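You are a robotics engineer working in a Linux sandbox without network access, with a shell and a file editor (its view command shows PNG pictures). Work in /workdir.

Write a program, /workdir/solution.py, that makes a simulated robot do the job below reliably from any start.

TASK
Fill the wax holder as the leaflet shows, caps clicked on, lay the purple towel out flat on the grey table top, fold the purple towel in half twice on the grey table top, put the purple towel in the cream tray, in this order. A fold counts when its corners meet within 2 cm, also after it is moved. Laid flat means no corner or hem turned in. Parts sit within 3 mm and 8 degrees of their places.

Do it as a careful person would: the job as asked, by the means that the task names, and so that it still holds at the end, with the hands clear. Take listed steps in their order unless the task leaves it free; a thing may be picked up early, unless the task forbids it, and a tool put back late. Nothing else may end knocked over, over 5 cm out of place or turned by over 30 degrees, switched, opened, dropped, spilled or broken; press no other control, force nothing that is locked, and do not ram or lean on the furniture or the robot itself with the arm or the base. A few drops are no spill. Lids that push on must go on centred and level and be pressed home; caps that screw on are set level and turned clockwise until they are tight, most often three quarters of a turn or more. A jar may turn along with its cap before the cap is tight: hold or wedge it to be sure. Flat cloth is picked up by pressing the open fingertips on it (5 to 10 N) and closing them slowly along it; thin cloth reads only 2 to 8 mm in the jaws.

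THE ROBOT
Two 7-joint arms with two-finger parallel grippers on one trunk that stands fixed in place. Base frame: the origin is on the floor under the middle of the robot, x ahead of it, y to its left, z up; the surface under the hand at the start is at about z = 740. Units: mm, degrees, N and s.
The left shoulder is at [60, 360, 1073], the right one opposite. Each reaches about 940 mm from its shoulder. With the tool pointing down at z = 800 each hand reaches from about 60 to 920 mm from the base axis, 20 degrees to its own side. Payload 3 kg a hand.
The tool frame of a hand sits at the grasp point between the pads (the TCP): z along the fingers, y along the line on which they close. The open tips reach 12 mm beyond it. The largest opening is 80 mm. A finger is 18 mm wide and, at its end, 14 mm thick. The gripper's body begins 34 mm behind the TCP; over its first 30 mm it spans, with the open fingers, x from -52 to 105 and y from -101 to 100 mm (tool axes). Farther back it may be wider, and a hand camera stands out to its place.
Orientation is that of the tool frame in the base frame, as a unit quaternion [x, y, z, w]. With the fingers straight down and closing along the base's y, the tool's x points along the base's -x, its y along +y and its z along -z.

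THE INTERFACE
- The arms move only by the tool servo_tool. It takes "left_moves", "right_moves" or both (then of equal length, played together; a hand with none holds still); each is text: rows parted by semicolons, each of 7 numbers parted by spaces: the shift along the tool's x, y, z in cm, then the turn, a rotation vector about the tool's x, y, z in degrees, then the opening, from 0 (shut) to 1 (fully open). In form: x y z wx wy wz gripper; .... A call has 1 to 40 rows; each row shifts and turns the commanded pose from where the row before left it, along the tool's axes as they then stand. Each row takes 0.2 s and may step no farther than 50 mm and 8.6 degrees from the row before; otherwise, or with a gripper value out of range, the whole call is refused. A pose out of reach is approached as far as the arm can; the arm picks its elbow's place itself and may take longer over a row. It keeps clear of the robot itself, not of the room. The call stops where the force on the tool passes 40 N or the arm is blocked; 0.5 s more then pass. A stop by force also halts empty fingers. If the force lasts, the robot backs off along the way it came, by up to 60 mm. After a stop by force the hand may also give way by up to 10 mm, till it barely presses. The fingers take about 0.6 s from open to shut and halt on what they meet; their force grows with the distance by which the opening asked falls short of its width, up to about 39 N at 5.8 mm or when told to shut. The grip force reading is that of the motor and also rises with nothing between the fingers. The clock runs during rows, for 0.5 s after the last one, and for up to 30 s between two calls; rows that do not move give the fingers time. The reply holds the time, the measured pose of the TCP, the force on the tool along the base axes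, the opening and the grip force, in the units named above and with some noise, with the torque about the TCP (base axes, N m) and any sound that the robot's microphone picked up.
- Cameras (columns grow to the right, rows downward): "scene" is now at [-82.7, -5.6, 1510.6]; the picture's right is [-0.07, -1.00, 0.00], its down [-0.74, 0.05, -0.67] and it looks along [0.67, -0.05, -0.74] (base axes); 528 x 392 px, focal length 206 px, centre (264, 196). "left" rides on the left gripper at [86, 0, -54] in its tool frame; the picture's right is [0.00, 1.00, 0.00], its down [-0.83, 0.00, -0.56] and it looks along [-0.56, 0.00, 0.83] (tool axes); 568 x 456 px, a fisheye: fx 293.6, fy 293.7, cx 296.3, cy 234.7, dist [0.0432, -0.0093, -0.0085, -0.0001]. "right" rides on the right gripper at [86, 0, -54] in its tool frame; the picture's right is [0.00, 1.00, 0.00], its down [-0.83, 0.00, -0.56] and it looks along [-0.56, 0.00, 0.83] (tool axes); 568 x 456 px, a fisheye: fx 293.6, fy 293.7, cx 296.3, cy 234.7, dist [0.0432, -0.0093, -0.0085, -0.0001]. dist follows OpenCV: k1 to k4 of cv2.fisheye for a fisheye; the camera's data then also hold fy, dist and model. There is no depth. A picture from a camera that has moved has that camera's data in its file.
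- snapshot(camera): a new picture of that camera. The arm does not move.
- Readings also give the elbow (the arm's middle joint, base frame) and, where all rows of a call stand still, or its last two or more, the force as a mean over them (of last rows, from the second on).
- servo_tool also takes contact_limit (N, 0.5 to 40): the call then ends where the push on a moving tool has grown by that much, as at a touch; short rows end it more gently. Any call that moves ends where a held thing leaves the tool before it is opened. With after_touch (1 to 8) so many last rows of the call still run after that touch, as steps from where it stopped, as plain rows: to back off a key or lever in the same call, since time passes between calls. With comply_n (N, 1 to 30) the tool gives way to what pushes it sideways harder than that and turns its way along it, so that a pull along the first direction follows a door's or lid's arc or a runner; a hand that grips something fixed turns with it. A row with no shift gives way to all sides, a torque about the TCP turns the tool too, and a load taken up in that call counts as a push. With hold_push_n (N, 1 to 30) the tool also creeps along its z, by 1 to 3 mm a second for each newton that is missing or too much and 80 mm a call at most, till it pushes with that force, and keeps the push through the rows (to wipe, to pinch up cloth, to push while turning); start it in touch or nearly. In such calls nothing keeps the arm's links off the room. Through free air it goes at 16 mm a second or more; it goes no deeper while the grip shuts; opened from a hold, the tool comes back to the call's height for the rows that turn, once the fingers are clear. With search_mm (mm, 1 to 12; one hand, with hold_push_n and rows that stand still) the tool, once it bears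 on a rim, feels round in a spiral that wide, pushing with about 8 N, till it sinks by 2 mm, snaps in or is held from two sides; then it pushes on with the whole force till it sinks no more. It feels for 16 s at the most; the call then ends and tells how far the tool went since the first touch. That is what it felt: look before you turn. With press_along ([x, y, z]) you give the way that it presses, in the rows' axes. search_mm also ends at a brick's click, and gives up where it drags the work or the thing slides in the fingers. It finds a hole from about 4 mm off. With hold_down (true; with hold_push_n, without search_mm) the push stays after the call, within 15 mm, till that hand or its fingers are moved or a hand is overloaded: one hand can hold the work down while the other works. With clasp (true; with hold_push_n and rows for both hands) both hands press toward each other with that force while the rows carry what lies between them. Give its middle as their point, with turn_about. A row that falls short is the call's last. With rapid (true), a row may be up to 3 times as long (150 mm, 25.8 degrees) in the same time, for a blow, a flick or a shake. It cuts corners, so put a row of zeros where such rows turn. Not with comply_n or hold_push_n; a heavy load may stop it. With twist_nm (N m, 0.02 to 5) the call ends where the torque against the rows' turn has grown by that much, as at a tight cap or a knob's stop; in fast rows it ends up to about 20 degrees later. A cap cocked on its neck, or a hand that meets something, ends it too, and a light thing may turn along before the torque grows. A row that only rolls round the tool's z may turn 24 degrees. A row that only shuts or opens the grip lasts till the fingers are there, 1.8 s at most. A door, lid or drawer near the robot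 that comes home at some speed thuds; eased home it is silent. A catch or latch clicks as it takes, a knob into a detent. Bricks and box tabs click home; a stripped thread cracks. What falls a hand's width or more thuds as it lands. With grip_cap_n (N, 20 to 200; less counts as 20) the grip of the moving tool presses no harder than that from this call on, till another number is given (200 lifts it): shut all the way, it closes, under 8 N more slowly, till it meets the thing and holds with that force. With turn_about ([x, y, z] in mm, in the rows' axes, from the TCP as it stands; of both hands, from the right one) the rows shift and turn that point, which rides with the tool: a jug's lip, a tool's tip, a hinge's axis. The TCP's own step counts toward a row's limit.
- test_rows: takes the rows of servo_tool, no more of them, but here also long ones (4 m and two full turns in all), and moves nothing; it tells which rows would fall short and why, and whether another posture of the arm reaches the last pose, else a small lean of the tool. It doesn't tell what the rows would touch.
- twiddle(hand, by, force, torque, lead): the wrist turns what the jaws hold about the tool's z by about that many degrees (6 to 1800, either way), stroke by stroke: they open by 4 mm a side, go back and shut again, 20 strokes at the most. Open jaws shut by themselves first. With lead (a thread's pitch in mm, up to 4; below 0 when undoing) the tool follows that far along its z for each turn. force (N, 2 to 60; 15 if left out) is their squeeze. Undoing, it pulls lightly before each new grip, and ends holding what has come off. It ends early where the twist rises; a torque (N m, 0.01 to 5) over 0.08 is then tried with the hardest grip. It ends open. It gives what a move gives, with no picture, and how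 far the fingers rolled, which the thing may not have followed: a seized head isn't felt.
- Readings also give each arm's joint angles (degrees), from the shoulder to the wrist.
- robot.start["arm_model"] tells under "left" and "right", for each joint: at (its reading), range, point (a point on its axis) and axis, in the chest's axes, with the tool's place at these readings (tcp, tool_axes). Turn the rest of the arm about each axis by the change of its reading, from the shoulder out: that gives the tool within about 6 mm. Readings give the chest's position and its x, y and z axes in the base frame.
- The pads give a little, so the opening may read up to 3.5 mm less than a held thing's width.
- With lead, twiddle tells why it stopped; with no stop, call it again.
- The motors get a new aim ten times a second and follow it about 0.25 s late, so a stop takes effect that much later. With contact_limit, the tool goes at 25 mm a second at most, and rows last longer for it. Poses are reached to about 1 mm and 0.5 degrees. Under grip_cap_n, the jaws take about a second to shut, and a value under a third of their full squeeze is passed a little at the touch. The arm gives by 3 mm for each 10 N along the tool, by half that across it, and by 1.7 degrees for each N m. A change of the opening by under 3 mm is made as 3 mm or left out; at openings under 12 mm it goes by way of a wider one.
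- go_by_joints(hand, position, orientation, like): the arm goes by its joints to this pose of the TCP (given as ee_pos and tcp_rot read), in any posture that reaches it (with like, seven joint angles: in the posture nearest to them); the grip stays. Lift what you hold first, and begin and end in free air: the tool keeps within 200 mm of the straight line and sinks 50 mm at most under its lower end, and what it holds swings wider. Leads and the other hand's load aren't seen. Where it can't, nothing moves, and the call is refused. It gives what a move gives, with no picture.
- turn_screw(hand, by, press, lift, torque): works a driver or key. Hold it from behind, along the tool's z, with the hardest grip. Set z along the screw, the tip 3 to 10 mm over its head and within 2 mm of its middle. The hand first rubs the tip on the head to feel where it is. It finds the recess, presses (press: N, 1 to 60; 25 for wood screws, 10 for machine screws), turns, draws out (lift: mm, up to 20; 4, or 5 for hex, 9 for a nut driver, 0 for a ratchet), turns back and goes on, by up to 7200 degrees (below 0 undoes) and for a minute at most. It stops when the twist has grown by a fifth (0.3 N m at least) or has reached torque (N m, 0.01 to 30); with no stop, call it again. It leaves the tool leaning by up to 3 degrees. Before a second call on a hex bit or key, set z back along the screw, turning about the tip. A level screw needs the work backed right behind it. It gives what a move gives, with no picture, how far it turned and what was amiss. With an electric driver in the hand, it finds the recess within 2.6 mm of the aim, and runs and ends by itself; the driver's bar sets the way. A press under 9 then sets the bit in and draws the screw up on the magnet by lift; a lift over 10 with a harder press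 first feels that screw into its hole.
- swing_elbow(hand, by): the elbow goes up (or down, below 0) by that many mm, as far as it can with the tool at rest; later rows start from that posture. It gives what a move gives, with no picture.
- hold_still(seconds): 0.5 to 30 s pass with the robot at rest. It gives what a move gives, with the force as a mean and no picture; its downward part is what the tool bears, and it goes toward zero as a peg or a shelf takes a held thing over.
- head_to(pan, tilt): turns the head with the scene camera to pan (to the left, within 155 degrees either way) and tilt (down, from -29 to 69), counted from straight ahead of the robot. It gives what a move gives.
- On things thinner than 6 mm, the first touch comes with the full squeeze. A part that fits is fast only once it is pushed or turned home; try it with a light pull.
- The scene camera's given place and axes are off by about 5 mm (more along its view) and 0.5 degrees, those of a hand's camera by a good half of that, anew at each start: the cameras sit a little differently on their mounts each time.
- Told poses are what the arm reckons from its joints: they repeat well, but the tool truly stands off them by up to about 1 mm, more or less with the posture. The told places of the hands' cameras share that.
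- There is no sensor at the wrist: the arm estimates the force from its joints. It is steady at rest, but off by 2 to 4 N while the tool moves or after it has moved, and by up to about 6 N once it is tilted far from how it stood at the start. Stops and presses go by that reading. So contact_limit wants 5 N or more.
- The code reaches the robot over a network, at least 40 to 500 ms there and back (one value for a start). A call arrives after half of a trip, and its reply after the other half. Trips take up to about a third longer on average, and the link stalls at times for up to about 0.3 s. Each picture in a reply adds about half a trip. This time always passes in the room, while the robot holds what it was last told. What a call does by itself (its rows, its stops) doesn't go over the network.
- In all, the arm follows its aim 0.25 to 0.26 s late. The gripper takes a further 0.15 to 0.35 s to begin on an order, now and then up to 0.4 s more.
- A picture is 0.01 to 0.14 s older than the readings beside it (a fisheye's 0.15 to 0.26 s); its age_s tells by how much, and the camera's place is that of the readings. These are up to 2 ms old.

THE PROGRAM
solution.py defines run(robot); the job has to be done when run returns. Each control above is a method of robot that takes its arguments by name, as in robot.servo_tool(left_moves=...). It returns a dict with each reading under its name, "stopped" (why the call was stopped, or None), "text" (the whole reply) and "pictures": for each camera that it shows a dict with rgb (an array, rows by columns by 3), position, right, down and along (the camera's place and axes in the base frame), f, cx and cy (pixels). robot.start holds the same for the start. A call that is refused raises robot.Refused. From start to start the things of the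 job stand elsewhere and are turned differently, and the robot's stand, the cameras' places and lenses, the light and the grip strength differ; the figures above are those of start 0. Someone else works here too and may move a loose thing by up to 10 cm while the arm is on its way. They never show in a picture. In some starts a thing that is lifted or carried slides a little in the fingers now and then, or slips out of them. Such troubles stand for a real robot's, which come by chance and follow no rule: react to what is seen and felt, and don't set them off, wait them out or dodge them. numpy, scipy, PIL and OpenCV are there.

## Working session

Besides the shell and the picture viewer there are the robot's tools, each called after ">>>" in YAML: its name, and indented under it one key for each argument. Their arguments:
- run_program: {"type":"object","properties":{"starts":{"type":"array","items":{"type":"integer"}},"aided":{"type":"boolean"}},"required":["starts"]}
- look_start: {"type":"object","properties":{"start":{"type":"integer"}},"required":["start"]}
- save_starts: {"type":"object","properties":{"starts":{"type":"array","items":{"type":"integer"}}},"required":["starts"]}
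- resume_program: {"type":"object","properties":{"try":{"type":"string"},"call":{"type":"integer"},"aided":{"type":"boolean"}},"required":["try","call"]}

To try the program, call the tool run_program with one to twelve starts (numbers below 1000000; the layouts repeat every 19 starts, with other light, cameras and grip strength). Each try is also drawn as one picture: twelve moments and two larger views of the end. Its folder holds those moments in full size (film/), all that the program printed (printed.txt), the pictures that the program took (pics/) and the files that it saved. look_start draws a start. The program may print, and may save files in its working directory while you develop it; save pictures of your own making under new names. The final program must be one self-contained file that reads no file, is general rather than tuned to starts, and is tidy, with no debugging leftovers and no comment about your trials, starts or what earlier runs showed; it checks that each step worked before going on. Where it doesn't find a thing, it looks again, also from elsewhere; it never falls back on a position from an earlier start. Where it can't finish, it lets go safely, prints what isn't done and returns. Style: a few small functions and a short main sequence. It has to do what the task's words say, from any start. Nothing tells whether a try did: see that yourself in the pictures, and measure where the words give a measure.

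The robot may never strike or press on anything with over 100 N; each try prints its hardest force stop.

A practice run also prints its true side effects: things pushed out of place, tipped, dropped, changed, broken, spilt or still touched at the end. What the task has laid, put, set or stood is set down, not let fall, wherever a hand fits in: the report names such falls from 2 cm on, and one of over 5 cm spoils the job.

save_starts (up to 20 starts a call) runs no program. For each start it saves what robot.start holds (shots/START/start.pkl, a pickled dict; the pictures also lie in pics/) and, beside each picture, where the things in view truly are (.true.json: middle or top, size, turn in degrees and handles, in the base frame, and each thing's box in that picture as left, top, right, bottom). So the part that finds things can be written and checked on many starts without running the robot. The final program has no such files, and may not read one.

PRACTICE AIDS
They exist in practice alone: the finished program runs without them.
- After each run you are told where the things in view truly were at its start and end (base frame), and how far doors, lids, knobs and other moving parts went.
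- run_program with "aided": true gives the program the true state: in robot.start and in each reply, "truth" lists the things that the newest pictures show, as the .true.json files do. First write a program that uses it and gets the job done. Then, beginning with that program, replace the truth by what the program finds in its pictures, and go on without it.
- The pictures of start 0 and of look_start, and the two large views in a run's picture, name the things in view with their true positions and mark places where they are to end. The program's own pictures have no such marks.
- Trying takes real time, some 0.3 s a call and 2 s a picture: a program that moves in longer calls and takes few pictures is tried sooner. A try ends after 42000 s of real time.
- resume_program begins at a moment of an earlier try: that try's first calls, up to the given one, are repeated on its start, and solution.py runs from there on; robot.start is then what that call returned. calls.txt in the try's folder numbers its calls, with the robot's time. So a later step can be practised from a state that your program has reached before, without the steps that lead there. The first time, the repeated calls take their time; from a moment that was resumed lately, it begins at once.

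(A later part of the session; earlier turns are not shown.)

>>> run_program:
  starts: [458,459,460,461,462,463,464,465,466,467,468,469]
  aided: false

```text
start 458: the program ran to its end; ended at 980 s after 525 calls; force stops 0; side effects: none; picture: runs/125_start458/film.png
truly, at the start (base frame, mm): wooden holder middle [316.0, 310.0, 757.0], turned -102.0 degrees; yellow wax cartridge middle [580.0, 12.0, 800.0], turned -19.0 degrees; pink wax cartridge middle [520.0, 346.0, 800.0], turned 45.0 degrees; green oil bottle middle [302.0, 458.0, 788.0], turned 22.0 degrees; blue talc shaker middle [502.0, 137.0, 780.0], turned 127.0 degrees; cartridge cap middle [447.0, 420.0, 753.0], turned -33.0 degrees; cartridge cap middle [296.0, 116.0, 753.0], turned -75.0 degrees; talc cap middle [617.0, 130.0, 748.0], turned -87.0 degrees; purple towel middle [391.0, -99.0, 769.0], its own corners [[330.0, -164.0, 743.0], [423.0, -90.0, 743.0], [477.0, 33.0, 752.0], [260.0, -73.0, 750.0]], 26% lying open; grey table top top [560.0, -50.0, 740.0], turned -90.0 degrees; cream tray inside top [365.0, -385.0, 744.0], turned -90.0 degrees; waxing leaflet middle [789.0, 75.0, 873.0], turned -94.0 degrees
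truly, at the end (base frame, mm): wooden holder middle [316.0, 311.0, 757.0], turned -102.0 degrees; yellow wax cartridge middle [356.0, 340.0, 806.0], turned -102.0 degrees; pink wax cartridge middle [341.0, 269.0, 806.0], turned 78.0 degrees; green oil bottle middle [299.0, 353.0, 794.0], turned -5.0 degrees; blue talc shaker middle [284.0, 282.0, 786.0], turned 21.0 degrees; cartridge cap middle [341.0, 269.0, 859.0], turned -102.0 degrees; cartridge cap middle [356.0, 340.0, 859.0], turned 78.0 degrees; talc cap middle [284.0, 282.0, 825.0], turned -87.0 degrees; purple towel middle [397.0, -430.0, 758.0], its own corners [[487.0, -493.0, 748.0], [484.0, -498.0, 747.0], [495.0, -497.0, 766.0], [496.0, -482.0, 747.0]], 24% lying open; grey table top top [560.0, -50.0, 740.0], turned -90.0 degrees; cream tray inside top [365.0, -386.0, 744.0], turned -90.0 degrees; cream tray middle [365.0, -386.0, 754.0], turned -90.0 degrees
done

start 459: the program ran to its end; ended at 1403 s after 764 calls; force stops 0; side effects: none; picture: runs/125_start459/film.png
truly, at the start (base frame, mm): wooden holder middle [683.0, 332.0, 757.0], turned 180.0 degrees; yellow wax cartridge middle [648.0, 213.0, 800.0], turned 64.0 degrees; pink wax cartridge middle [575.0, 416.0, 800.0], turned 74.0 degrees; green oil bottle middle [639.0, 540.0, 788.0], turned -2.0 degrees; blue talc shaker middle [744.0, 202.0, 780.0], turned -41.0 degrees; cartridge cap middle [826.0, 214.0, 753.0], turned -140.0 degrees; cartridge cap middle [563.0, 168.0, 753.0], turned -81.0 degrees; talc cap middle [824.0, 387.0, 748.0], turned 146.0 degrees; purple towel middle [628.0, -24.0, 770.0], its own corners [[558.0, -80.0, 743.0], [665.0, -28.0, 744.0], [741.0, 82.0, 754.0], [500.0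, 17.0, 744.0]], 27% lying open; grey table top top [810.0, 0.0, 740.0], turned -90.0 degrees; cream tray inside top [615.0, -335.0, 744.0], turned -90.0 degrees; cream tray middle [615.0, -335.0, 754.0], turned -90.0 degrees
truly, at the end (base frame, mm): wooden holder middle [620.0, 463.0, 757.0], turned 164.0 degrees; yellow wax cartridge middle [646.0, 423.0, 806.0], turned 163.0 degrees; pink wax cartridge middle [576.0, 441.0, 806.0], turned 164.0 degrees; green oil bottle middle [662.0, 478.0, 794.0], turned -79.0 degrees; blue talc shaker middle [593.0, 497.0, 786.0], turned 90.0 degrees; cartridge cap middle [576.0, 441.0, 859.0], turned 164.0 degrees; cartridge cap middle [646.0, 423.0, 859.0], turned -17.0 degrees; talc cap middle [593.0, 497.0, 825.0], turned -123.0 degrees; purple towel middle [645.0, -387.0, 757.0], its own corners [[742.0, -447.0, 777.0], [734.0, -454.0, 746.0], [739.0, -454.0, 751.0], [741.0, -457.0, 755.0]], 25% lying open; grey table top top [810.0, 0.0, 740.0], turned -90.0 degrees; cream tray inside top [614.0, -343.0, 744.0], turned -91.0 degrees; cream tray middle [614.0, -343.0, 754.0], turned -91.0 degrees
looking again: the fold's corners don't meet
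done

start 460: the program ran to its end; ended at 999 s after 553 calls; force stops 0; side effects: none; picture: runs/125_start460/film.png
truly, at the start (base frame, mm): wooden holder middle [592.0, 266.0, 757.0], turned 142.0 degrees; yellow wax cartridge middle [572.0, 105.0, 800.0], turned -87.0 degrees; pink wax cartridge middle [636.0, 99.0, 800.0], turned -173.0 degrees; green oil bottle middle [639.0, 435.0, 788.0], turned 152.0 degrees; blue talc shaker middle [881.0, 86.0, 780.0], turned -55.0 degrees; cartridge cap middle [744.0, 124.0, 753.0], turned 27.0 degrees; cartridge cap middle [737.0, 258.0, 753.0], turned -62.0 degrees; talc cap middle [808.0, 297.0, 748.0], turned 152.0 degrees; purple towel middle [643.0, -114.0, 770.0], its own corners [[589.0, -187.0, 743.0], [670.0, -99.0, 743.0], [703.0, 32.0, 756.0], [521.0, -140.0, 743.0]], 25% lying open; grey table top top [810.0, -100.0, 740.0], turned -90.0 degrees; cream tray inside top [615.0, -435.0, 744.0], turned -90.0 degrees; cream tray middle [615.0, -435.0, 754.0], turned -90.0 degrees
truly, at the end (base frame, mm): wooden holder middle [592.0, 266.0, 757.0], turned 142.0 degrees; yellow wax cartridge middle [601.0, 219.0, 806.0], turned 142.0 degrees; pink wax cartridge middle [546.0, 263.0, 806.0], turned 142.0 degrees; green oil bottle middle [637.0, 265.0, 794.0], turned 66.0 degrees; blue talc shaker middle [579.0, 308.0, 786.0], turned 166.0 degrees; cartridge cap middle [601.0, 219.0, 859.0], turned 142.0 degrees; cartridge cap middle [546.0, 263.0, 859.0], turned -38.0 degrees; talc cap middle [579.0, 308.0, 825.0], turned 178.0 degrees; purple towel middle [648.0, -483.0, 756.0], its own corners [[742.0, -546.0, 775.0], [745.0, -548.0, 747.0], [742.0, -551.0, 752.0],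 [743.0, -554.0, 756.0]], 25% lying open; grey table top top [810.0, -100.0, 740.0], turned -90.0 degrees; cream tray inside top [615.0, -440.0, 744.0], turned -91.0 degrees; cream tray middle [615.0, -440.0, 754.0], turned -91.0 degrees
done

start 461: the program ran to its end; ended at 1033 s after 514 calls; force stops 0; side effects: none; picture: runs/125_start461/film.png
truly, at the start (base frame, mm): wooden holder middle [491.0, 291.0, 757.0], turned -64.0 degrees; yellow wax cartridge middle [608.0, 157.0, 800.0], turned -6.0 degrees; pink wax cartridge middle [742.0, 61.0, 800.0], turned -97.0 degrees; green oil bottle middle [549.0, 69.0, 788.0], turned 17.0 degrees; blue talc shaker middle [415.0, 141.0, 780.0], turned -137.0 degrees; cartridge cap middle [674.0, 78.0, 753.0], turned -85.0 degrees; cartridge cap middle [629.0, 361.0, 753.0], turned 85.0 degrees; talc cap middle [809.0, 328.0, 748.0], turned -159.0 degrees; purple towel middle [550.0, -185.0, 767.0], its own corners [[502.0, -264.0, 743.0], [585.0, -186.0, 743.0], [636.0, -62.0, 755.0], [418.0, -161.0, 745.0]], 26% lying open; grey table top top [710.0, -150.0, 740.0], turned -90.0 degrees; cream tray inside top [515.0, -485.0, 744.0], turned -90.0 degrees; cream tray middle [515.0, -485.0, 754.0], turned -90.0 degrees
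truly, at the end (base frame, mm): wooden holder middle [492.0, 291.0, 757.0], turned -64.0 degrees; yellow wax cartridge middle [505.0, 338.0, 806.0], turned -64.0 degrees; pink wax cartridge middle [537.0, 273.0, 806.0], turned -64.0 degrees; green oil bottle middle [453.0, 312.0, 794.0], turned 123.0 degrees; blue talc shaker middle [485.0, 248.0, 786.0], turned -38.0 degrees; cartridge cap middle [505.0, 338.0, 859.0], turned -64.0 degrees; cartridge cap middle [537.0, 273.0, 859.0], turned 116.0 degrees; talc cap middle [485.0, 248.0, 825.0], turned -57.0 degrees; purple towel middle [544.0, -546.0, 756.0], its own corners [[627.0, -611.0, 747.0], [640.0, -612.0, 772.0], [632.0, -620.0, 752.0], [635.0, -618.0, 747.0]], 25% lying open; grey table top top [710.0, -150.0, 740.0], turned -90.0 degrees; cream tray inside top [513.0, -502.0, 744.0], turned -93.0 degrees; cream tray middle [513.0, -502.0, 754.0], turned -93.0 degrees
looking again: the part slipped out
done

start 462: the program ran to its end; ended at 1783 s after 819 calls; force stops 0; side effects: none; picture: runs/125_start462/film.png
truly, at the start (base frame, mm): wooden holder middle [366.0, 387.0, 757.0], turned -90.0 degrees; yellow wax cartridge middle [550.0, 377.0, 800.0], turned 96.0 degrees; pink wax cartridge middle [376.0, 239.0, 800.0], turned 179.0 degrees; green oil bottle middle [644.0, 166.0, 788.0], turned 165.0 degrees; blue talc shaker middle [367.0, 534.0, 780.0], turned 45.0 degrees; cartridge cap middle [543.0, 235.0, 753.0], turned -35.0 degrees; cartridge cap middle [698.0, 281.0, 753.0], turned 116.0 degrees; talc cap middle [543.0, 552.0, 748.0], turned 67.0 degrees; purple towel middle [467.0, 20.0, 770.0], its own corners [[388.0, -28.0, 743.0], [499.0, 10.0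, 744.0], [585.0, 123.0, 756.0], [338.0, 65.0, 746.0]], 26% lying open; grey table top top [660.0, 50.0, 740.0], turned -90.0 degrees; cream tray inside top [465.0, -285.0, 744.0], turned -90.0 degrees; cream tray middle [465.0, -285.0, 754.0], turned -90.0 degrees; waxing leaflet middle [859.0, 170.0, 873.0], turned -88.0 degrees
truly, at the end (base frame, mm): wooden holder middle [366.0, 388.0, 757.0], turned -90.0 degrees; yellow wax cartridge middle [397.0, 424.0, 806.0], turned 90.0 degrees; pink wax cartridge middle [398.0, 351.0, 806.0], turned 90.0 degrees; green oil bottle middle [339.0, 424.0, 794.0], turned -135.0 degrees; blue talc shaker middle [340.0, 353.0, 786.0], turned -101.0 degrees; cartridge cap middle [398.0, 351.0, 859.0], turned -90.0 degrees; cartridge cap middle [397.0, 424.0, 859.0], turned 91.0 degrees; talc cap middle [340.0, 353.0, 825.0], turned -82.0 degrees; purple towel middle [497.0, -339.0, 757.0], its own corners [[593.0, -410.0, 753.0], [593.0, -406.0, 751.0], [592.0, -403.0, 747.0], [589.0, -400.0, 781.0]], 25% lying open; grey table top top [660.0, 50.0, 740.0], turned -90.0 degrees; cream tray inside top [464.0, -295.0, 744.0], turned -92.0 degrees; cream tray middle [464.0, -295.0, 754.0], turned -92.0 degrees
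looking again: the folded towel did not turn
looking again: the towel's corner can't be taken
done

start 463: the program ran to its end; ended at 1367 s after 710 calls; force stops 0; side effects: none; picture: runs/125_start463/film.png
truly, at the start (base frame, mm): wooden holder middle [638.0, 472.0, 757.0], turned -167.0 degrees; yellow wax cartridge middle [511.0, 270.0, 800.0], turned -77.0 degrees; pink wax cartridge middle [659.0, 192.0, 800.0], turned -125.0 degrees; green oil bottle middle [852.0, 309.0, 788.0], turned -42.0 degrees; blue talc shaker middle [593.0, 312.0, 780.0], turned 118.0 degrees; cartridge cap middle [702.0, 127.0, 753.0], turned -168.0 degrees; cartridge cap middle [799.0, 241.0, 753.0], turned -105.0 degrees; talc cap middle [775.0, 166.0, 748.0], turned 130.0 degrees; purple towel middle [713.0, -76.0, 768.0], its own corners [[629.0, -116.0, 743.0], [746.0, -85.0, 743.0], [847.0, 23.0, 748.0], [601.0, -16.0, 745.0]], 27% lying open; grey table top top [860.0, -50.0, 740.0], turned -90.0 degrees; cream tray inside top [665.0, -385.0, 744.0], turned -90.0 degrees; cream tray middle [665.0, -385.0, 754.0], turned -90.0 degrees
truly, at the end (base frame, mm): wooden holder middle [639.0, 472.0, 757.0], turned -167.0 degrees; yellow wax cartridge middle [683.0, 449.0, 806.0], turned 14.0 degrees; pink wax cartridge middle [612.0, 432.0, 806.0], turned 14.0 degrees; green oil bottle middle [669.0, 506.0, 794.0], turned -99.0 degrees; blue talc shaker middle [599.0, 490.0, 786.0], turned 7.0 degrees; cartridge cap middle [612.0, 432.0, 859.0], turned -166.0 degrees; cartridge cap middle [683.0, 449.0, 859.0], turned 14.0 degrees; talc cap middle [599.0, 490.0, 825.0], turned 22.0 degrees; purple towel middle [698.0, -427.0, 757.0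], its own corners [[796.0, -485.0, 747.0], [784.0, -499.0, 777.0], [790.0, -497.0, 749.0], [787.0, -488.0, 754.0]], 24% lying open; grey table top top [860.0, -50.0, 740.0], turned -90.0 degrees; cream tray inside top [665.0, -385.0, 744.0], turned -90.0 degrees; cream tray middle [665.0, -385.0, 754.0], turned -90.0 degrees
looking again: the part slipped out
looking again: the part slipped out
looking again: the cartridge cap is not where it was
done

start 464: the program ran to its end; ended at 440 s after 251 calls; force stops 0; side effects: none; picture: runs/125_start464/film.png
truly, at the start (base frame, mm): wooden holder middle [625.0, 268.0, 757.0], turned 163.0 degrees; yellow wax cartridge middle [762.0, 199.0, 800.0], turned 17.0 degrees; pink wax cartridge middle [770.0, 124.0, 800.0], turned 64.0 degrees; green oil bottle middle [787.0, 475.0, 788.0], turned -71.0 degrees; blue talc shaker middle [633.0, 405.0, 780.0], turned 47.0 degrees; cartridge cap middle [747.0, 306.0, 753.0], turned 80.0 degrees; cartridge cap middle [918.0, 272.0, 753.0], turned 3.0 degrees; talc cap middle [586.0, 77.0, 748.0], turned 122.0 degrees; purple towel middle [681.0, -72.0, 769.0], its own corners [[637.0, -151.0, 743.0], [716.0, -71.0, 743.0], [747.0, 61.0, 754.0], [556.0, -68.0, 744.0]], 25% lying open; grey table top top [860.0, -50.0, 740.0], turned -90.0 degrees; cream tray inside top [665.0, -385.0, 744.0], turned -90.0 degrees; cream tray middle [665.0, -385.0, 754.0], turned -90.0 degrees
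truly, at the end (base frame, mm): wooden holder middle [625.0, 268.0, 757.0], turned 163.0 degrees; yellow wax cartridge middle [651.0, 227.0, 806.0], turned -17.0 degrees; pink wax cartridge middle [582.0, 248.0, 806.0], turned 163.0 degrees; green oil bottle middle [667.0, 281.0, 794.0], turned -139.0 degrees; blue talc shaker middle [600.0, 304.0, 786.0], turned 10.0 degrees; cartridge cap middle [651.0, 227.0, 859.0], turned 163.0 degrees; cartridge cap middle [972.0, 325.0, 753.0], turned 15.0 degrees; talc cap middle [600.0, 304.0, 825.0], turned 63.0 degrees; purple towel middle [681.0, -72.0, 769.0], its own corners [[637.0, -151.0, 743.0], [716.0, -71.0, 743.0], [747.0, 61.0, 754.0], [556.0, -68.0, 744.0]], 25% lying open; grey table top top [860.0, -50.0, 740.0], turned -90.0 degrees; cream tray inside top [665.0, -385.0, 744.0], turned -90.0 degrees; cream tray middle [665.0, -385.0, 754.0], turned -90.0 degrees
looking again: the cartridge cap had to be moved
the cartridge cap can't be reached; not done: fill the wax holder; lay out and fold the towel and put it in the tray

start 465: the program ran to its end; ended at 806 s after 436 calls; force stops 0; side effects: none; picture: runs/125_start465/film.png
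truly, at the start (base frame, mm): wooden holder middle [532.0, 317.0, 757.0], turned -85.0 degrees; yellow wax cartridge middle [759.0, 289.0, 800.0], turned 142.0 degrees; pink wax cartridge middle [768.0, 413.0, 800.0], turned 97.0 degrees; green oil bottle middle [670.0, 381.0, 788.0], turned -42.0 degrees; blue talc shaker middle [837.0, 435.0, 780.0], turned 13.0 degrees; cartridge cap middle [742.0, 218.0, 753.0], turned 90.0 degrees; cartridge cap middle [592.0, 473.0, 753.0], turned 45.0 degrees; talc cap middle [677.0, 279.0, 748.0], turned 131.0 degrees; purple towel middle [645.0, -55.0, 768.0], its own corners [[603.0, -133.0, 743.0], [667.0, -35.0, 744.0], [689.0, 87.0, 756.0], [513.0, -77.0, 743.0]], 25% lying open; grey table top top [810.0, 0.0, 740.0], turned -90.0 degrees; cream tray inside top [615.0, -335.0, 744.0], turned -90.0 degrees; cream tray middle [615.0, -335.0, 754.0], turned -90.0 degrees
truly, at the end (base frame, mm): wooden holder middle [533.0, 317.0, 757.0], turned -85.0 degrees; yellow wax cartridge middle [562.0, 355.0, 806.0], turned 95.0 degrees; pink wax cartridge middle [568.0, 284.0, 806.0], turned 95.0 degrees; green oil bottle middle [504.0, 352.0, 794.0], turned 97.0 degrees; blue talc shaker middle [510.0, 279.0, 786.0], turned 56.0 degrees; cartridge cap middle [568.0, 284.0, 859.0], turned 94.0 degrees; cartridge cap middle [562.0, 355.0, 859.0], turned 94.0 degrees; talc cap middle [510.0, 279.0, 825.0], turned -31.0 degrees; purple towel middle [648.0, -380.0, 757.0], its own corners [[745.0, -439.0, 747.0], [740.0, -446.0, 778.0], [740.0, -450.0, 747.0], [741.0, -444.0, 748.0]], 25% lying open; grey table top top [810.0, 0.0, 740.0], turned -90.0 degrees; cream tray inside top [615.0, -337.0, 744.0], turned -90.0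 degrees; cream tray middle [615.0, -337.0, 754.0], turned -90.0 degrees
done

start 466: the program ran to its end; ended at 2761 s after 1406 calls; force stops 0; side effects: none; picture: runs/125_start466/film.png
truly, at the start (base frame, mm): wooden holder middle [466.0, 228.0, 757.0], turned -91.0 degrees; yellow wax cartridge middle [664.0, 169.0, 800.0], turned 115.0 degrees; pink wax cartridge middle [787.0, -27.0, 800.0], turned 60.0 degrees; green oil bottle middle [708.0, 306.0, 788.0], turned 12.0 degrees; blue talc shaker middle [788.0, 180.0, 780.0], turned 107.0 degrees; cartridge cap middle [775.0, 341.0, 753.0], turned 7.0 degrees; cartridge cap middle [634.0, 371.0, 753.0], turned -155.0 degrees; talc cap middle [796.0, 106.0, 748.0], turned 49.0 degrees; purple towel middle [630.0, -112.0, 767.0], its own corners [[560.0, -167.0, 743.0], [664.0, -111.0, 743.0], [730.0, 3.0, 754.0], [501.0, -79.0, 743.0]], 25% lying open; grey table top top [760.0, -100.0, 740.0], turned -90.0 degrees; cream tray inside top [565.0, -435.0, 744.0], turned -90.0 degrees; cream tray middle [565.0, -435.0, 754.0], turned -90.0 degrees
truly, at the end (base frame, mm): wooden holder middle [466.0, 228.0, 757.0], turned -91.0 degrees; yellow wax cartridge middle [500.0, 263.0, 806.0], turned 89.0 degrees; pink wax cartridge middle [499.0, 191.0, 806.0], turned -91.0 degrees; green oil bottle middle [442.0, 263.0, 794.0], turned 41.0 degrees; blue talc shaker middle [441.0, 192.0, 786.0], turned 133.0 degrees; cartridge cap middle [500.0, 263.0, 859.0], turned -91.0 degrees; cartridge cap middle [499.0, 191.0, 859.0], turned -91.0 degrees; talc cap middle [441.0, 192.0, 825.0], turned 91.0 degrees; purple towel middle [595.0, -480.0, 758.0], its own corners [[696.0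, -540.0, 766.0], [665.0, -541.0, 747.0], [696.0, -545.0, 747.0], [695.0, -551.0, 749.0]], 25% lying open; grey table top top [760.0, -100.0, 740.0], turned -90.0 degrees; cream tray inside top [565.0, -438.0, 744.0], turned -90.0 degrees; cream tray middle [565.0, -438.0, 754.0], turned -90.0 degrees
looking again: the cartridge cap is not where it was
looking again: the folded towel's corners don't meet
looking again: the towel's corner can't be taken
looking again: the towel's corner can't be taken
done

start 467: the program ran to its end; ended at 1330 s after 688 calls; force stops 0; side effects: none; picture: runs/125_start467/film.png
truly, at the start (base frame, mm): wooden holder middle [577.0, 380.0, 757.0], turned 74.0 degrees; yellow wax cartridge middle [858.0, 294.0, 800.0], turned -14.0 degrees; pink wax cartridge middle [631.0, 234.0, 800.0], turned 77.0 degrees; green oil bottle middle [624.0, 553.0, 788.0], turned 77.0 degrees; blue talc shaker middle [530.0, 542.0, 780.0], turned -76.0 degrees; cartridge cap middle [865.0, 204.0, 753.0], turned 161.0 degrees; cartridge cap middle [693.0, 381.0, 753.0], turned 106.0 degrees; talc cap middle [780.0, 394.0, 748.0], turned -166.0 degrees; purple towel middle [600.0, 13.0, 767.0], its own corners [[545.0, -63.0, 743.0], [637.0, 16.0, 742.0], [686.0, 141.0, 756.0], [466.0, 31.0, 745.0]], 27% lying open; grey table top top [810.0, 50.0, 740.0], turned -90.0 degrees; cream tray inside top [615.0, -285.0, 744.0], turned -90.0 degrees; cream tray middle [615.0, -285.0, 754.0], turned -90.0 degrees
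truly, at the end (base frame, mm): wooden holder middle [578.0, 380.0, 757.0], turned 74.0 degrees; yellow wax cartridge middle [538.0, 354.0, 806.0], turned -106.0 degrees; pink wax cartridge middle [558.0, 424.0, 806.0], turned 74.0 degrees; green oil bottle middle [593.0, 338.0, 794.0], turned 16.0 degrees; blue talc shaker middle [613.0, 408.0, 786.0], turned -150.0 degrees; cartridge cap middle [538.0, 354.0, 859.0], turned -105.0 degrees; cartridge cap middle [558.0, 424.0, 859.0], turned 74.0 degrees; talc cap middle [613.0, 408.0, 825.0], turned 163.0 degrees; purple towel middle [653.0, -330.0, 759.0], its own corners [[701.0, -389.0, 748.0], [749.0, -393.0, 775.0], [745.0, -398.0, 748.0], [745.0, -392.0, 749.0]], 24% lying open; grey table top top [810.0, 50.0, 740.0], turned -90.0 degrees; cream tray inside top [616.0, -286.0, 744.0], turned -90.0 degrees; cream tray middle [616.0, -286.0, 754.0], turned -90.0 degrees
looking again: the part slipped out
looking again: the part slipped out
looking again: the part slipped out
done

start 468: the program ran to its end; ended at 1035 s after 555 calls; force stops 0; side effects: none; picture: runs/125_start468/film.png
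truly, at the start (base frame, mm): wooden holder middle [448.0, 165.0, 757.0], turned -1.0 degrees; yellow wax cartridge middle [567.0, 313.0, 800.0], turned -175.0 degrees; pink wax cartridge middle [760.0, 365.0, 800.0], turned -33.0 degrees; green oil bottle middle [639.0, 441.0, 788.0], turned -133.0 degrees; blue talc shaker middle [692.0, 276.0, 780.0], turned -173.0 degrees; cartridge cap middle [809.0, 297.0, 753.0], turned 166.0 degrees; cartridge cap middle [625.0, 125.0, 753.0], turned -76.0 degrees; talc cap middle [446.0, 298.0, 748.0], turned 98.0 degrees; purple towel middle [500.0, -66.0, 769.0], its own corners [[436.0, -130.0, 743.0], [536.0, -70.0, 744.0], [603.0, 44.0, 754.0], [366.0, -45.0, 743.0]], 27% lying open; grey table top top [660.0, -50.0, 740.0], turned -90.0 degrees; cream tray inside top [465.0, -385.0, 744.0], turned -90.0 degrees; cream tray middle [465.0, -385.0, 754.0], turned -90.0 degrees; waxing leaflet middle [808.0, 13.0, 873.0], turned -91.0 degrees
truly, at the end (base frame, mm): wooden holder middle [448.0, 165.0, 757.0], turned -1.0 degrees; yellow wax cartridge middle [413.0, 197.0, 806.0], turned 179.0 degrees; pink wax cartridge middle [485.0, 196.0, 806.0], turned 179.0 degrees; green oil bottle middle [410.0, 140.0, 794.0], turned 172.0 degrees; blue talc shaker middle [483.0, 137.0, 786.0], turned -131.0 degrees; cartridge cap middle [413.0, 197.0, 859.0], turned 179.0 degrees; cartridge cap middle [485.0, 196.0, 859.0], turned 179.0 degrees; talc cap middle [483.0, 137.0, 825.0], turned 131.0 degrees; purple towel middle [499.0, -431.0, 758.0], its own corners [[581.0, -494.0, 747.0], [593.0, -497.0, 776.0], [591.0, -500.0, 754.0], [591.0, -497.0, 749.0]], 25% lying open; grey table top top [660.0, -50.0, 740.0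], turned -90.0 degrees; cream tray inside top [465.0, -387.0, 744.0], turned -90.0 degrees; cream tray middle [465.0, -387.0, 754.0], turned -90.0 degrees
looking again: the part slipped out
looking again: the talc shaker had to be moved
done

start 469: the program ran to its end; ended at 878 s after 457 calls; force stops 0; side effects: none; picture: runs/125_start469/film.png
truly, at the start (base frame, mm): wooden holder middle [492.0, 270.0, 757.0], turned -67.0 degrees; yellow wax cartridge middle [788.0, 397.0, 800.0], turned 38.0 degrees; pink wax cartridge middle [626.0, 200.0, 800.0], turned -89.0 degrees; green oil bottle middle [683.0, 386.0, 788.0], turned 30.0 degrees; blue talc shaker middle [759.0, 37.0, 780.0], turned -96.0 degrees; cartridge cap middle [618.0, 69.0, 753.0], turned 160.0 degrees; cartridge cap middle [684.0, 127.0, 753.0], turned -116.0 degrees; talc cap middle [700.0, 275.0, 748.0], turned 158.0 degrees; purple towel middle [587.0, -129.0, 770.0], its own corners [[518.0, -179.0, 743.0], [623.0, -124.0, 744.0], [696.0, -17.0, 757.0], [454.0, -90.0, 744.0]], 26% lying open; grey table top top [760.0, -100.0, 740.0], turned -90.0 degrees; cream tray inside top [565.0, -435.0, 744.0], turned -90.0 degrees; cream tray middle [565.0, -435.0, 754.0], turned -90.0 degrees
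truly, at the end (base frame, mm): wooden holder middle [492.0, 270.0, 757.0], turned -67.0 degrees; yellow wax cartridge middle [508.0, 316.0, 806.0], turned -67.0 degrees; pink wax cartridge middle [537.0, 250.0, 806.0], turned -67.0 degrees; green oil bottle middle [455.0, 294.0, 794.0], turned 92.0 degrees; blue talc shaker middle [483.0, 227.0, 786.0], turned -34.0 degrees; cartridge cap middle [537.0, 250.0, 859.0], turned 113.0 degrees; cartridge cap middle [508.0, 316.0, 859.0], turned -67.0 degrees; talc cap middle [483.0, 227.0, 825.0], turned -101.0 degrees; purple towel middle [593.0, -490.0, 757.0], its own corners [[687.0, -561.0, 747.0], [692.0, -552.0, 781.0], [683.0, -563.0, 756.0], [686.0, -560.0, 752.0]], 25% lying open; grey table top top [760.0, -100.0, 740.0], turned -90.0 degrees; cream tray inside top [564.0, -447.0, 744.0], turned -92.0 degrees; cream tray middle [564.0, -447.0, 754.0], turned -92.0 degrees
done
```

```bash
cd /workdir; tail -78 runs/125_start467/calls.txt | head -34 | cut -c1-150; ls runs/125_start467 runs/125_start467/pics | tail -14; tail -22 runs/125_start464/calls.txt | cut -c1-200; wc runs/125_start467/calls.txt
```

```text
611 1187.7 s hold_still
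612 1187.8 s snapshot
613 1189.8 s servo_tool
614 1192.0 s servo_tool
615 1193.4 s servo_tool
616 1194.8 s servo_tool
617 1197.0 s servo_tool
618 1199.7 s servo_tool
619 1200.8 s hold_still
620 1200.9 s snapshot
621 1203.1 s servo_tool
622 1205.3 s servo_tool
623 1206.8 s servo_tool
624 1207.6 s servo_tool
625 1209.8 s servo_tool
626 1212.6 s servo_tool
627 1213.8 s hold_still
628 1213.9 s snapshot
629 1215.4 s servo_tool
630 1216.5 s hold_still
631 1216.6 s snapshot
632 1218.2 s servo_tool
633 1220.0 s servo_tool
634 1221.4 s servo_tool
635 1226.2 s servo_tool
636 1227.0 s servo_tool
637 1235.5 s servo_tool
638 1237.9 s servo_tool
639 1239.4 s servo_tool
640 1243.6 s servo_tool
641 1245.4 s servo_tool
642 1248.0 s servo_tool
643 1249.1 s hold_still
644 1249.2 s snapshot
688_right.json
688_right.png
702_right.json
702_right.png
710_right.json
710_right.png
719_right.json
719_right.png
727_right.json
727_right.png
735_right.json
735_right.png
743_right.json
743_right.png
230 387.8 s snapshot
231 390.4 s servo_tool
232 391.4 s hold_still
233 391.5 s snapshot
234 395.1 s servo_tool
235 396.2 s hold_still
236 396.2 s snapshot
237 400.6 s servo_tool
238 402.8 s go_by_joints
239 408.0 s servo_tool
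240 409.1 s hold_still
241 409.1 s snapshot
242 413.7 s servo_tool
243 414.8 s hold_still
244 414.8 s snapshot
245 429.7 s servo_tool
246 430.7 s hold_still
247 430.8 s snapshot
248 436.4 s servo_tool
249 437.5 s go_by_joints
250 439.1 s servo_tool
251 439.9 s go_by_joints
  688  2752 15544 runs/125_start467/calls.txt
```

```bash
cd /workdir && wc -l src/*.py && cat src/f_wfold.py
```

```text
   259 src/a_core.py
   123 src/b_things.py
   271 src/c_vision.py
   135 src/d_plan.py
   508 src/e_holder.py
    91 src/f_sight.py
   344 src/f_towel.py
   295 src/f_wfold.py
    30 src/g_main.py
  2056 total


# ---------------------------------------------------------------- folding

# How to fold: the layers taken, the grip (from the hem, from the sides, opening), the arc, and the size it leaves.
# The hands stop short by what their jaws have gathered, which shows in how much of the whole length is drawn taut.
# The first fold ends a little aside, since in the second the inner layer has the shorter way round.
# The second is gripped well in from the first crease, whose open end could catch on a fingertip.
Fold = namedtuple("Fold", "layers inside insets opening rise end_height whole aside size")
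FIRST_FOLD = Fold(1, 15, (30, 30), 50, 105, 778, (428, 430), -13, (298, 207))
SECOND_FOLD = Fold(2, 44, (26, 46), 56, 55, 790, (304, 310), -4, (207, 149))
LAYER, PRESSED_LAYER = 5.0, 3.5
SQUEEZED = (137, 193)  # from a wall to the fingertips that push the folded towel against it


def hem_poses(corners, ahead, offset, insets, z):
    """The poses of both hands at the left and right corner of a hem."""
    turn = about("z", heading(ahead))
    return {hand: Pose(at(corner, z) + turn.apply([offset[0], offset[1] - side * inset, 0]), turn * facing(-90 * side, 3))
            for (hand, side), corner, inset in zip(SIDE.items(), corners, insets)}


def corners_below(bench, layers):
    """The towel's corners, each as the hand on its side sees it."""
    left, right = (corners_in(towel_outline([bench.rig.look(hand)], bench.towel, layers * LAYER)) for hand in SIDE)
    return np.array([left[0], right[1], right[2], left[3]])


def astride(pin, inward, opening, layers):
    """The way that has the inner fingertip at a place on the folded towel and the outer one on the table beside it."""
    lean = Rotation.from_rotvec(np.arcsin(layers * PRESSED_LAYER / (max(opening, 34) + 14)) * np.cross(inward, UP))
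    tip = at(pin.pos, pin.pos[2] + layers * PRESSED_LAYER)
    return Way(tip + lean.apply(12 * UP - max(opening, 16) / 2 * inward), lean * pin.rot, opening)


def scoop(rig, pins, inward, opening, layers):
    """Pin the towel with one finger and gather its edge with the other; tell whether all hands hold all layers."""
    def stances(openings, lift=0):
        return {hand: [astride(pin.raised(lift), inward, one, layers) for one in openings] for hand, pin in pins.items()}

    if not rig.move(stances([opening], 25)):
        raise Surprise("the towel's edge can't be reached")
    push = rig.touch_down(stances([opening]), 3 + 1.5 * layers)
    pins = {hand: pins[hand].raised(rig.pos(hand)[2] - way.pos[2]) for hand, (way,) in stances([opening]).items()}
    rig.move(stances([*range(opening - 4, 19, -4), 0]), hold_push_n=push)
    rig.stay(pins, 0)
    return min(map(rig.width, pins)) > 2 + 1.8 * layers


def grip_hem(bench, near, ahead, how, opening):
    """Pinch a single hem or scoop up a double one at its near corners; tell whether both hands hold it."""
    tools = hem_poses(near, ahead, (how.inside, 0), how.insets, PINCH_LEVEL if how.layers == 1 else TABLE)
    if how.layers == 1:
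        return pinch(bench, tools, opening)
    if scoop(bench.rig, tools, at(ahead, 0), opening, how.layers):
        return True
    release(bench, SIDE, opening)


def take_hem(bench, outline, how):
    """Take the near hem at both ends, with a close look before each try; return the towel's corners."""
    for opening in how.opening + 4 * np.arange(4):
        corners = corners_in(outline)
        above = hem_poses(corners[:2], ahead_of(corners), (15, 0), how.insets, 880)
        bench.rig.move({hand: [Way(*tool, opening)] for hand, tool in above.items()})
        near = corners_below(bench, how.layers)[:2]
        if np.allclose(near, corners[:2], atol=15) and grip_hem(bench, near, ahead_of(corners), how, opening):
            return corners
        outline = overlook(bench, how.layers * LAYER)
    raise Surprise("the towel's hem can't be taken")


def swing_over(bench, starts, far_corners, how, arc):
    """Carry the hem along a part of an arc to the far corners, given in shares of its length and its height."""
    ahead = unit(far_corners[0] - far_corners[1])[::-1] * [1, -1]
    short = 0.85 * (how.whole - (far_corners - [starts[hand].pos[:2] for hand in SIDE]) @ ahead)
    ends = hem_poses(far_corners - np.outer(short, ahead), ahead, (0, how.aside), how.insets, how.end_height)
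    ways = {hand: [] for hand in SIDE}
    for hand, (share, height) in product(SIDE, arc):
        start, end = starts[hand], ends[hand]
        pos = start.pos + share * (end.pos - start.pos) + height * how.rise * UP
        turn = Rotation.from_rotvec(share * (end.rot * start.rot.inv()).as_rotvec())
        ways[hand].append(Way(*leaning(hand, pos, turn * start.rot)))
    if not carry(bench, ways, step=20):
        raise Surprise("the hem can't be carried over")


def lay_hem(rig, onward):
    """Set the hem down and slowly open the jaws, the trailing finger at rest on the towel, for it to fall flat."""
    rig.move({hand: [Way(rig.pos(hand) - 16 * UP)] for hand in SIDE}, step=6)
    stops = [(min(by, 30), 0) for by in range(0, 37, 2)] + [(30, 90)]
    rig.move({hand: [Way(rig.pos(hand) + at(by * onward, lift), opening=rig.width(hand) + 9 + 2 * by) for by, lift in stops]
              for hand in SIDE}, step=15)


def is_folded(outline, how, slack=14):
    """Whether an outline has the size that a true fold leaves, and is about as full."""
    sides = np.sort(sides_of(corners_in(outline)))
    return area_of(outline) * how.layers > 0.5 - slack / 350 and np.allclose(sides, sorted(how.size * 2), atol=slack)


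def fold(bench, outline, how):
    """Fold the near hem onto the far one; return the new outline."""
    rig, corners = bench.rig, take_hem(bench, outline, how)
    ahead, (far, y) = ahead_of(corners), corners[2:].mean(0)
    back = max(30, far - min(745, far_limit(bench, y) + 35)) * ahead
    starts = hem_poses([rig.pos(hand)[:2] - back for hand in SIDE], ahead, (0, 0), (0, 0), 776)
    carry(bench, {hand: [Way(*leaning(hand, *start))] for hand, start in starts.items()})
    starts = {hand: Pose(rig.pos(hand), start.rot) for hand, start in starts.items()}
    expected = corners - back
    swing_over(bench, starts, expected[:1:-1], how, [(0.15, 0.55), (0.35, 1), (0.62, 0.85)])
    seen = corners_below(bench, how.layers)
    if not np.allclose(seen[2:], expected[2:], atol=35):
        raise Surprise("the towel's far hem has moved")
    swing_over(bench, starts, seen[:1:-1], how, [(0.88, 0.12), (1, 0)])
    lay_hem(rig, ahead)
    bench.towel = seen[2:].mean(0) - ahead * how.size[1] / 2
    outline = overlook(bench, 2 * how.layers * LAYER)
    overshoot = max((corners_in(outline)[2:] - seen[2:]) @ ahead)
    if not is_folded(outline, how) or overshoot > 13 * how.layers:
        raise Surprise("the fold's corners don't meet")
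    return outline


def spin(bench, outline):
    """Press on the folded towel with the open right hand and turn it, its open edge to the left; return its outline.

    A last pull toward the crease draws out the ripples.
    """
    corners, (x, y) = corners_in(outline), bench.place
    start = Pose(at(corners.mean(0), PINCH_LEVEL + 7), facing(heading(ahead_of(corners))))
    right, left = lane_of(bench)
    roomy = np.array([x + 170, max(y, right + 187)])
    bench.towel = np.array([max(roomy[0], min(590, far_limit(bench, y) - 135)), min(roomy[1] - 35, left - 215)])
    bench.use("right")
    slide(bench, {"right": start}, {"right": [Way(roomy, start.rot), Way(roomy, facing(108)), Way(bench.towel, facing(95))]})
    bench.park("right")
    outline = overlook(bench, 2 * LAYER)
    if not np.allclose(sides_of(corners_in(outline)), FIRST_FOLD.size[::-1] * 2, atol=25):
        raise Surprise("the folded towel did not turn")
    return outline


def see_stack(bench, slack=30):
    """Look down on the twice folded towel and on the tray, which slides easily; return the towel's outline."""
    bench.views = [bench.look_from(leaning("right", at(bench.towel, 960), facing(90, -20)))]
    outline, tray = towel_outline(bench.views, bench.towel, 4 * LAYER), fit(bench.views, TRAY, bench.tray)
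    bench.towel, bench.tray = outline.mean(0), tray.pose if tray.score > 0.45 else bench.tray
    if not is_folded(outline, SECOND_FOLD, slack):
        raise Surprise("the towel has come unfolded")
    return outline


def stack_corner(bench, outline):
    """Where the four corners of the twice folded towel lie, in the tray's frame."""
    x, y = from_tray(bench, outline).T
    far = y[x > x.max() - 45].max()
    return np.array([x[y > far - 35].max(), far])


def shortfall(bench, outline):
    """How far the top corner lies short of those below it; the top layer's edge shows as a drop in brightness."""
    (view,), (x, y) = bench.views, stack_corner(bench, outline)
    slope, back, along = np.mgrid[-0.3:0.71:0.05, 0:45:0.5, 2:22]
    pixels = view.project(tray_frame(bench).apply(np.stack([x - back + slope * along, y - along, np.full(back.shape, 24)], -1)))
    cloth, shade = sample(view.likeness("purple"), pixels) > 0.6, np.log(sample(view.rgb.sum(2), pixels) + 1)
    drop = ndimage.gaussian_filter1d(np.where(cloth, shade, np.median(shade[cloth]) - 0.2), 2, axis=1, order=1)
    drop = (drop.clip(-0.03, 0.03) * (back - slope * along > 6)).mean(2).max(0)
    edges = (drop == ndimage.maximum_filter1d(drop, 9)) & (drop > max(0.0135, 0.6 * drop.max()))
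    return back[0, edges, 0].max(initial=0)


def square_up(bench, outline, axis, wall):
    """Push the towel by its fold against a wall of the tray, which evens up the layers; return its outline."""
    rig, frame, toward, points = bench.rig, tray_frame(bench), np.eye(2)[axis], from_tray(bench, outline)
    start = np.where(toward, points.min(0) - 14, points.mean(0) + 8)
    rot = leaning("right", frame.apply(at(start, 20)), frame.rot * facing(180 - 90 * axis), 30).rot
    tips = (frame.rot.inv() * rot).apply(corners_of(fingers(0)[:1]))
    low, inside = 3 + TRAY_FLOOR * (wall > 0) - tips[:, 2].min(), 4 - wall - tips[:, axis].min()
    start[axis] = max(start[axis], inside) if wall > 0 else start[axis]
    end = np.where(toward, wall - SQUEEZED[axis], start)

    def ways(*stops):
        return {"right": [Way(frame.apply(at(*stop)), rot, 80 - 20 * axis) for stop in stops]}

    if rig.move(ways((start, 110), (start, 50))):
        rig.move(ways((start, low)), step=5, contact_limit=6)
        if rig.pos("right")[2] < TABLE + low + 12:
            rig.move(ways((end, low)), step=5, contact_limit=10)
            rig.move(ways((end - 25 * toward, low + 1)), step=8)
    rig.move({"right": [Way(at(rig.pos("right"), 850))]}, step=15)
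    return see_stack(bench)


def turn_to_tray(bench, outline):
    """Slide the twice folded towel beside the tray, its open side toward it; return its outline."""
    corners, frame = corners_in(outline), tray_frame(bench)
    start = Pose(at(corners.mean(0), PINCH_LEVEL + 14), facing(heading(ahead_of(corners)) + 90))
    beside = frame.apply([-TRAY_HALF[0] - 140, 0, 0])
    clear = np.array([beside[0], max(beside[1], start.pos[1])])
    slide(bench, {"right": start}, {"right": [Way(clear, start.rot), Way(beside, frame.rot * facing(90))]})
    bench.towel = beside[:2]
    outline = see_stack(bench)
    if not np.allclose(np.ptp(from_tray(bench, outline), axis=0), SECOND_FOLD.size[::-1], atol=45):
        raise Surprise("the folded towel did not turn")
    return outline


def draw_flat(bench):
    """Open the right hand with its outer finger at rest, so that the inner one draws the gathered edge flat."""
    rig, push = bench.rig, bench.rig.push_for(["right"], 4)
    rig.stay(["right"], rows=4, hold_push_n=push)
    ways = [Way(rig.tool("right").apply([0, by, 0]), opening=min(80, 20 + 2 * by)) for by in range(2, 37, 2)]
    rig.move({"right": ways}, hold_push_n=push)
    rig.move({"right": [Way(rig.pos("right") + 90 * UP)]}, step=15)


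def gather(bench, outline):
    """Take the folded towel by its hems with the right hand; tell whether all layers are held."""
    rig, corners = bench.rig, corners_in(outline)
    turn = about("z", heading(ahead_of(corners)))
    rig.move({"right": [Way(at(corners[2], 895) + turn.apply([-36, 48, 0]), turn * facing(90), 80)]})
    corner = corners_in(towel_outline([rig.look("right")], bench.towel, 3 * LAYER))[2]
    if not np.allclose(corner, corners[2], atol=15):
        return False
    if scoop(rig, {"right": Pose(at(corner, TABLE) + turn.apply([-76, 48, 0]), turn * facing(90))}, -turn.apply(AHEAD), 80, 4):
        return True
    rig.move({"right": [Way(rig.pos("right") + 8 * UP, turn * facing(90))]})
    draw_flat(bench)


def lay_in_tray(bench):
    """Lift the gathered towel and trail it into the tray."""
    frame, start = tray_frame(bench), bench.rig.pos("right")
    lift = [Way(at(start - inward * AHEAD, z)) for inward, z in ((5, 805), (60, 905), (120, 990))]
    lay = [Way(*leaning("right", at(frame.apply([28, 105 - inward, 0]), z), frame.rot * facing(180)))
           for inward, z in ((170, 990), (170, 905), (110, 850), (50, 805), (0, 776))]
    if not (carry(bench, {"right": lift + lay}, turn=6) or carry(bench, {"right": lay[-1:]})):
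        raise Surprise("the towel can't be carried to the tray")
    draw_flat(bench)
    bench.towel = bench.tray.pos[:2]


def stroke(bench, spot, length):
    """Press lightly on the folded towel at a spot in the tray's frame and stroke it toward its open side."""
    rig, frame = bench.rig, tray_frame(bench)
    start = leaning("right", frame.apply(at(spot, 30)), frame.rot * facing(180), 30)
    if rig.move({"right": [Way(*start.raised(80), 20), Way(*start.raised(35))]}):
        push = rig.touch_down({"right": [Way(*start)]}, 2)
        rig.move({"right": [Way(rig.pos("right") + length * frame.rot.apply([1, -0.2, 0]))]}, step=3, hold_push_n=push)
        rig.move({"right": [Way(rig.pos("right") + 80 * UP)]}, step=10)
    return see_stack(bench)


def even_up(bench, outline, walls):
    """Bring the folded towel's corners together against walls of the tray; return its outline.

    The top layer lies too high for a wall, so it is stroked up to it, and its corner is patted down.
    """
    for axis, wall in walls:
        outline = square_up(bench, outline, axis, wall)
    for count in range(len(walls) + 1):
        if stack_corner(bench, outline)[0] > wall + 1 or count and shortfall(bench, outline) < 11:
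            break
        outline = stroke(bench, stack_corner(bench, outline) - (59, 46), 11)
    if stack_corner(bench, outline)[0] < wall + 1:
        outline = stroke(bench, stack_corner(bench, outline) - (30, 34), 1)
    if shortfall(bench, outline) > 18:
        raise Surprise("the folded towel's corners don't meet")
    return outline


def put_in_tray(bench, outline):
    find_tray(bench)
    outline = even_up(bench, turn_to_tray(bench, outline), [(0, -TRAY_HALF[0])])
    for _ in range(3):
        if gather(bench, outline):
            lay_in_tray(bench)
        outline = see_stack(bench, 16)
        if within_rim(bench, outline).min() > -5:
            return even_up(bench, outline, [(axis, TRAY_HALF[axis] - 3) for axis in (1, 0)])
    raise Surprise("the towel is not in the tray")


def put_towel_away(bench):
    bench.towel = bench.cloth[:, :2].mean(0)
    bench.cloth = bench.cloth[:0]
    bench.place = towel_place(bench)
    for _ in range(8):
        with looking_again():
            outline = fold(bench, lay_flat(bench), FIRST_FOLD)
            outline = fold(bench, spin(bench, outline), SECOND_FOLD)
            return put_in_tray(bench, outline)
        lay_down(bench)
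    raise Failed("the towel is not folded and in the tray")
```

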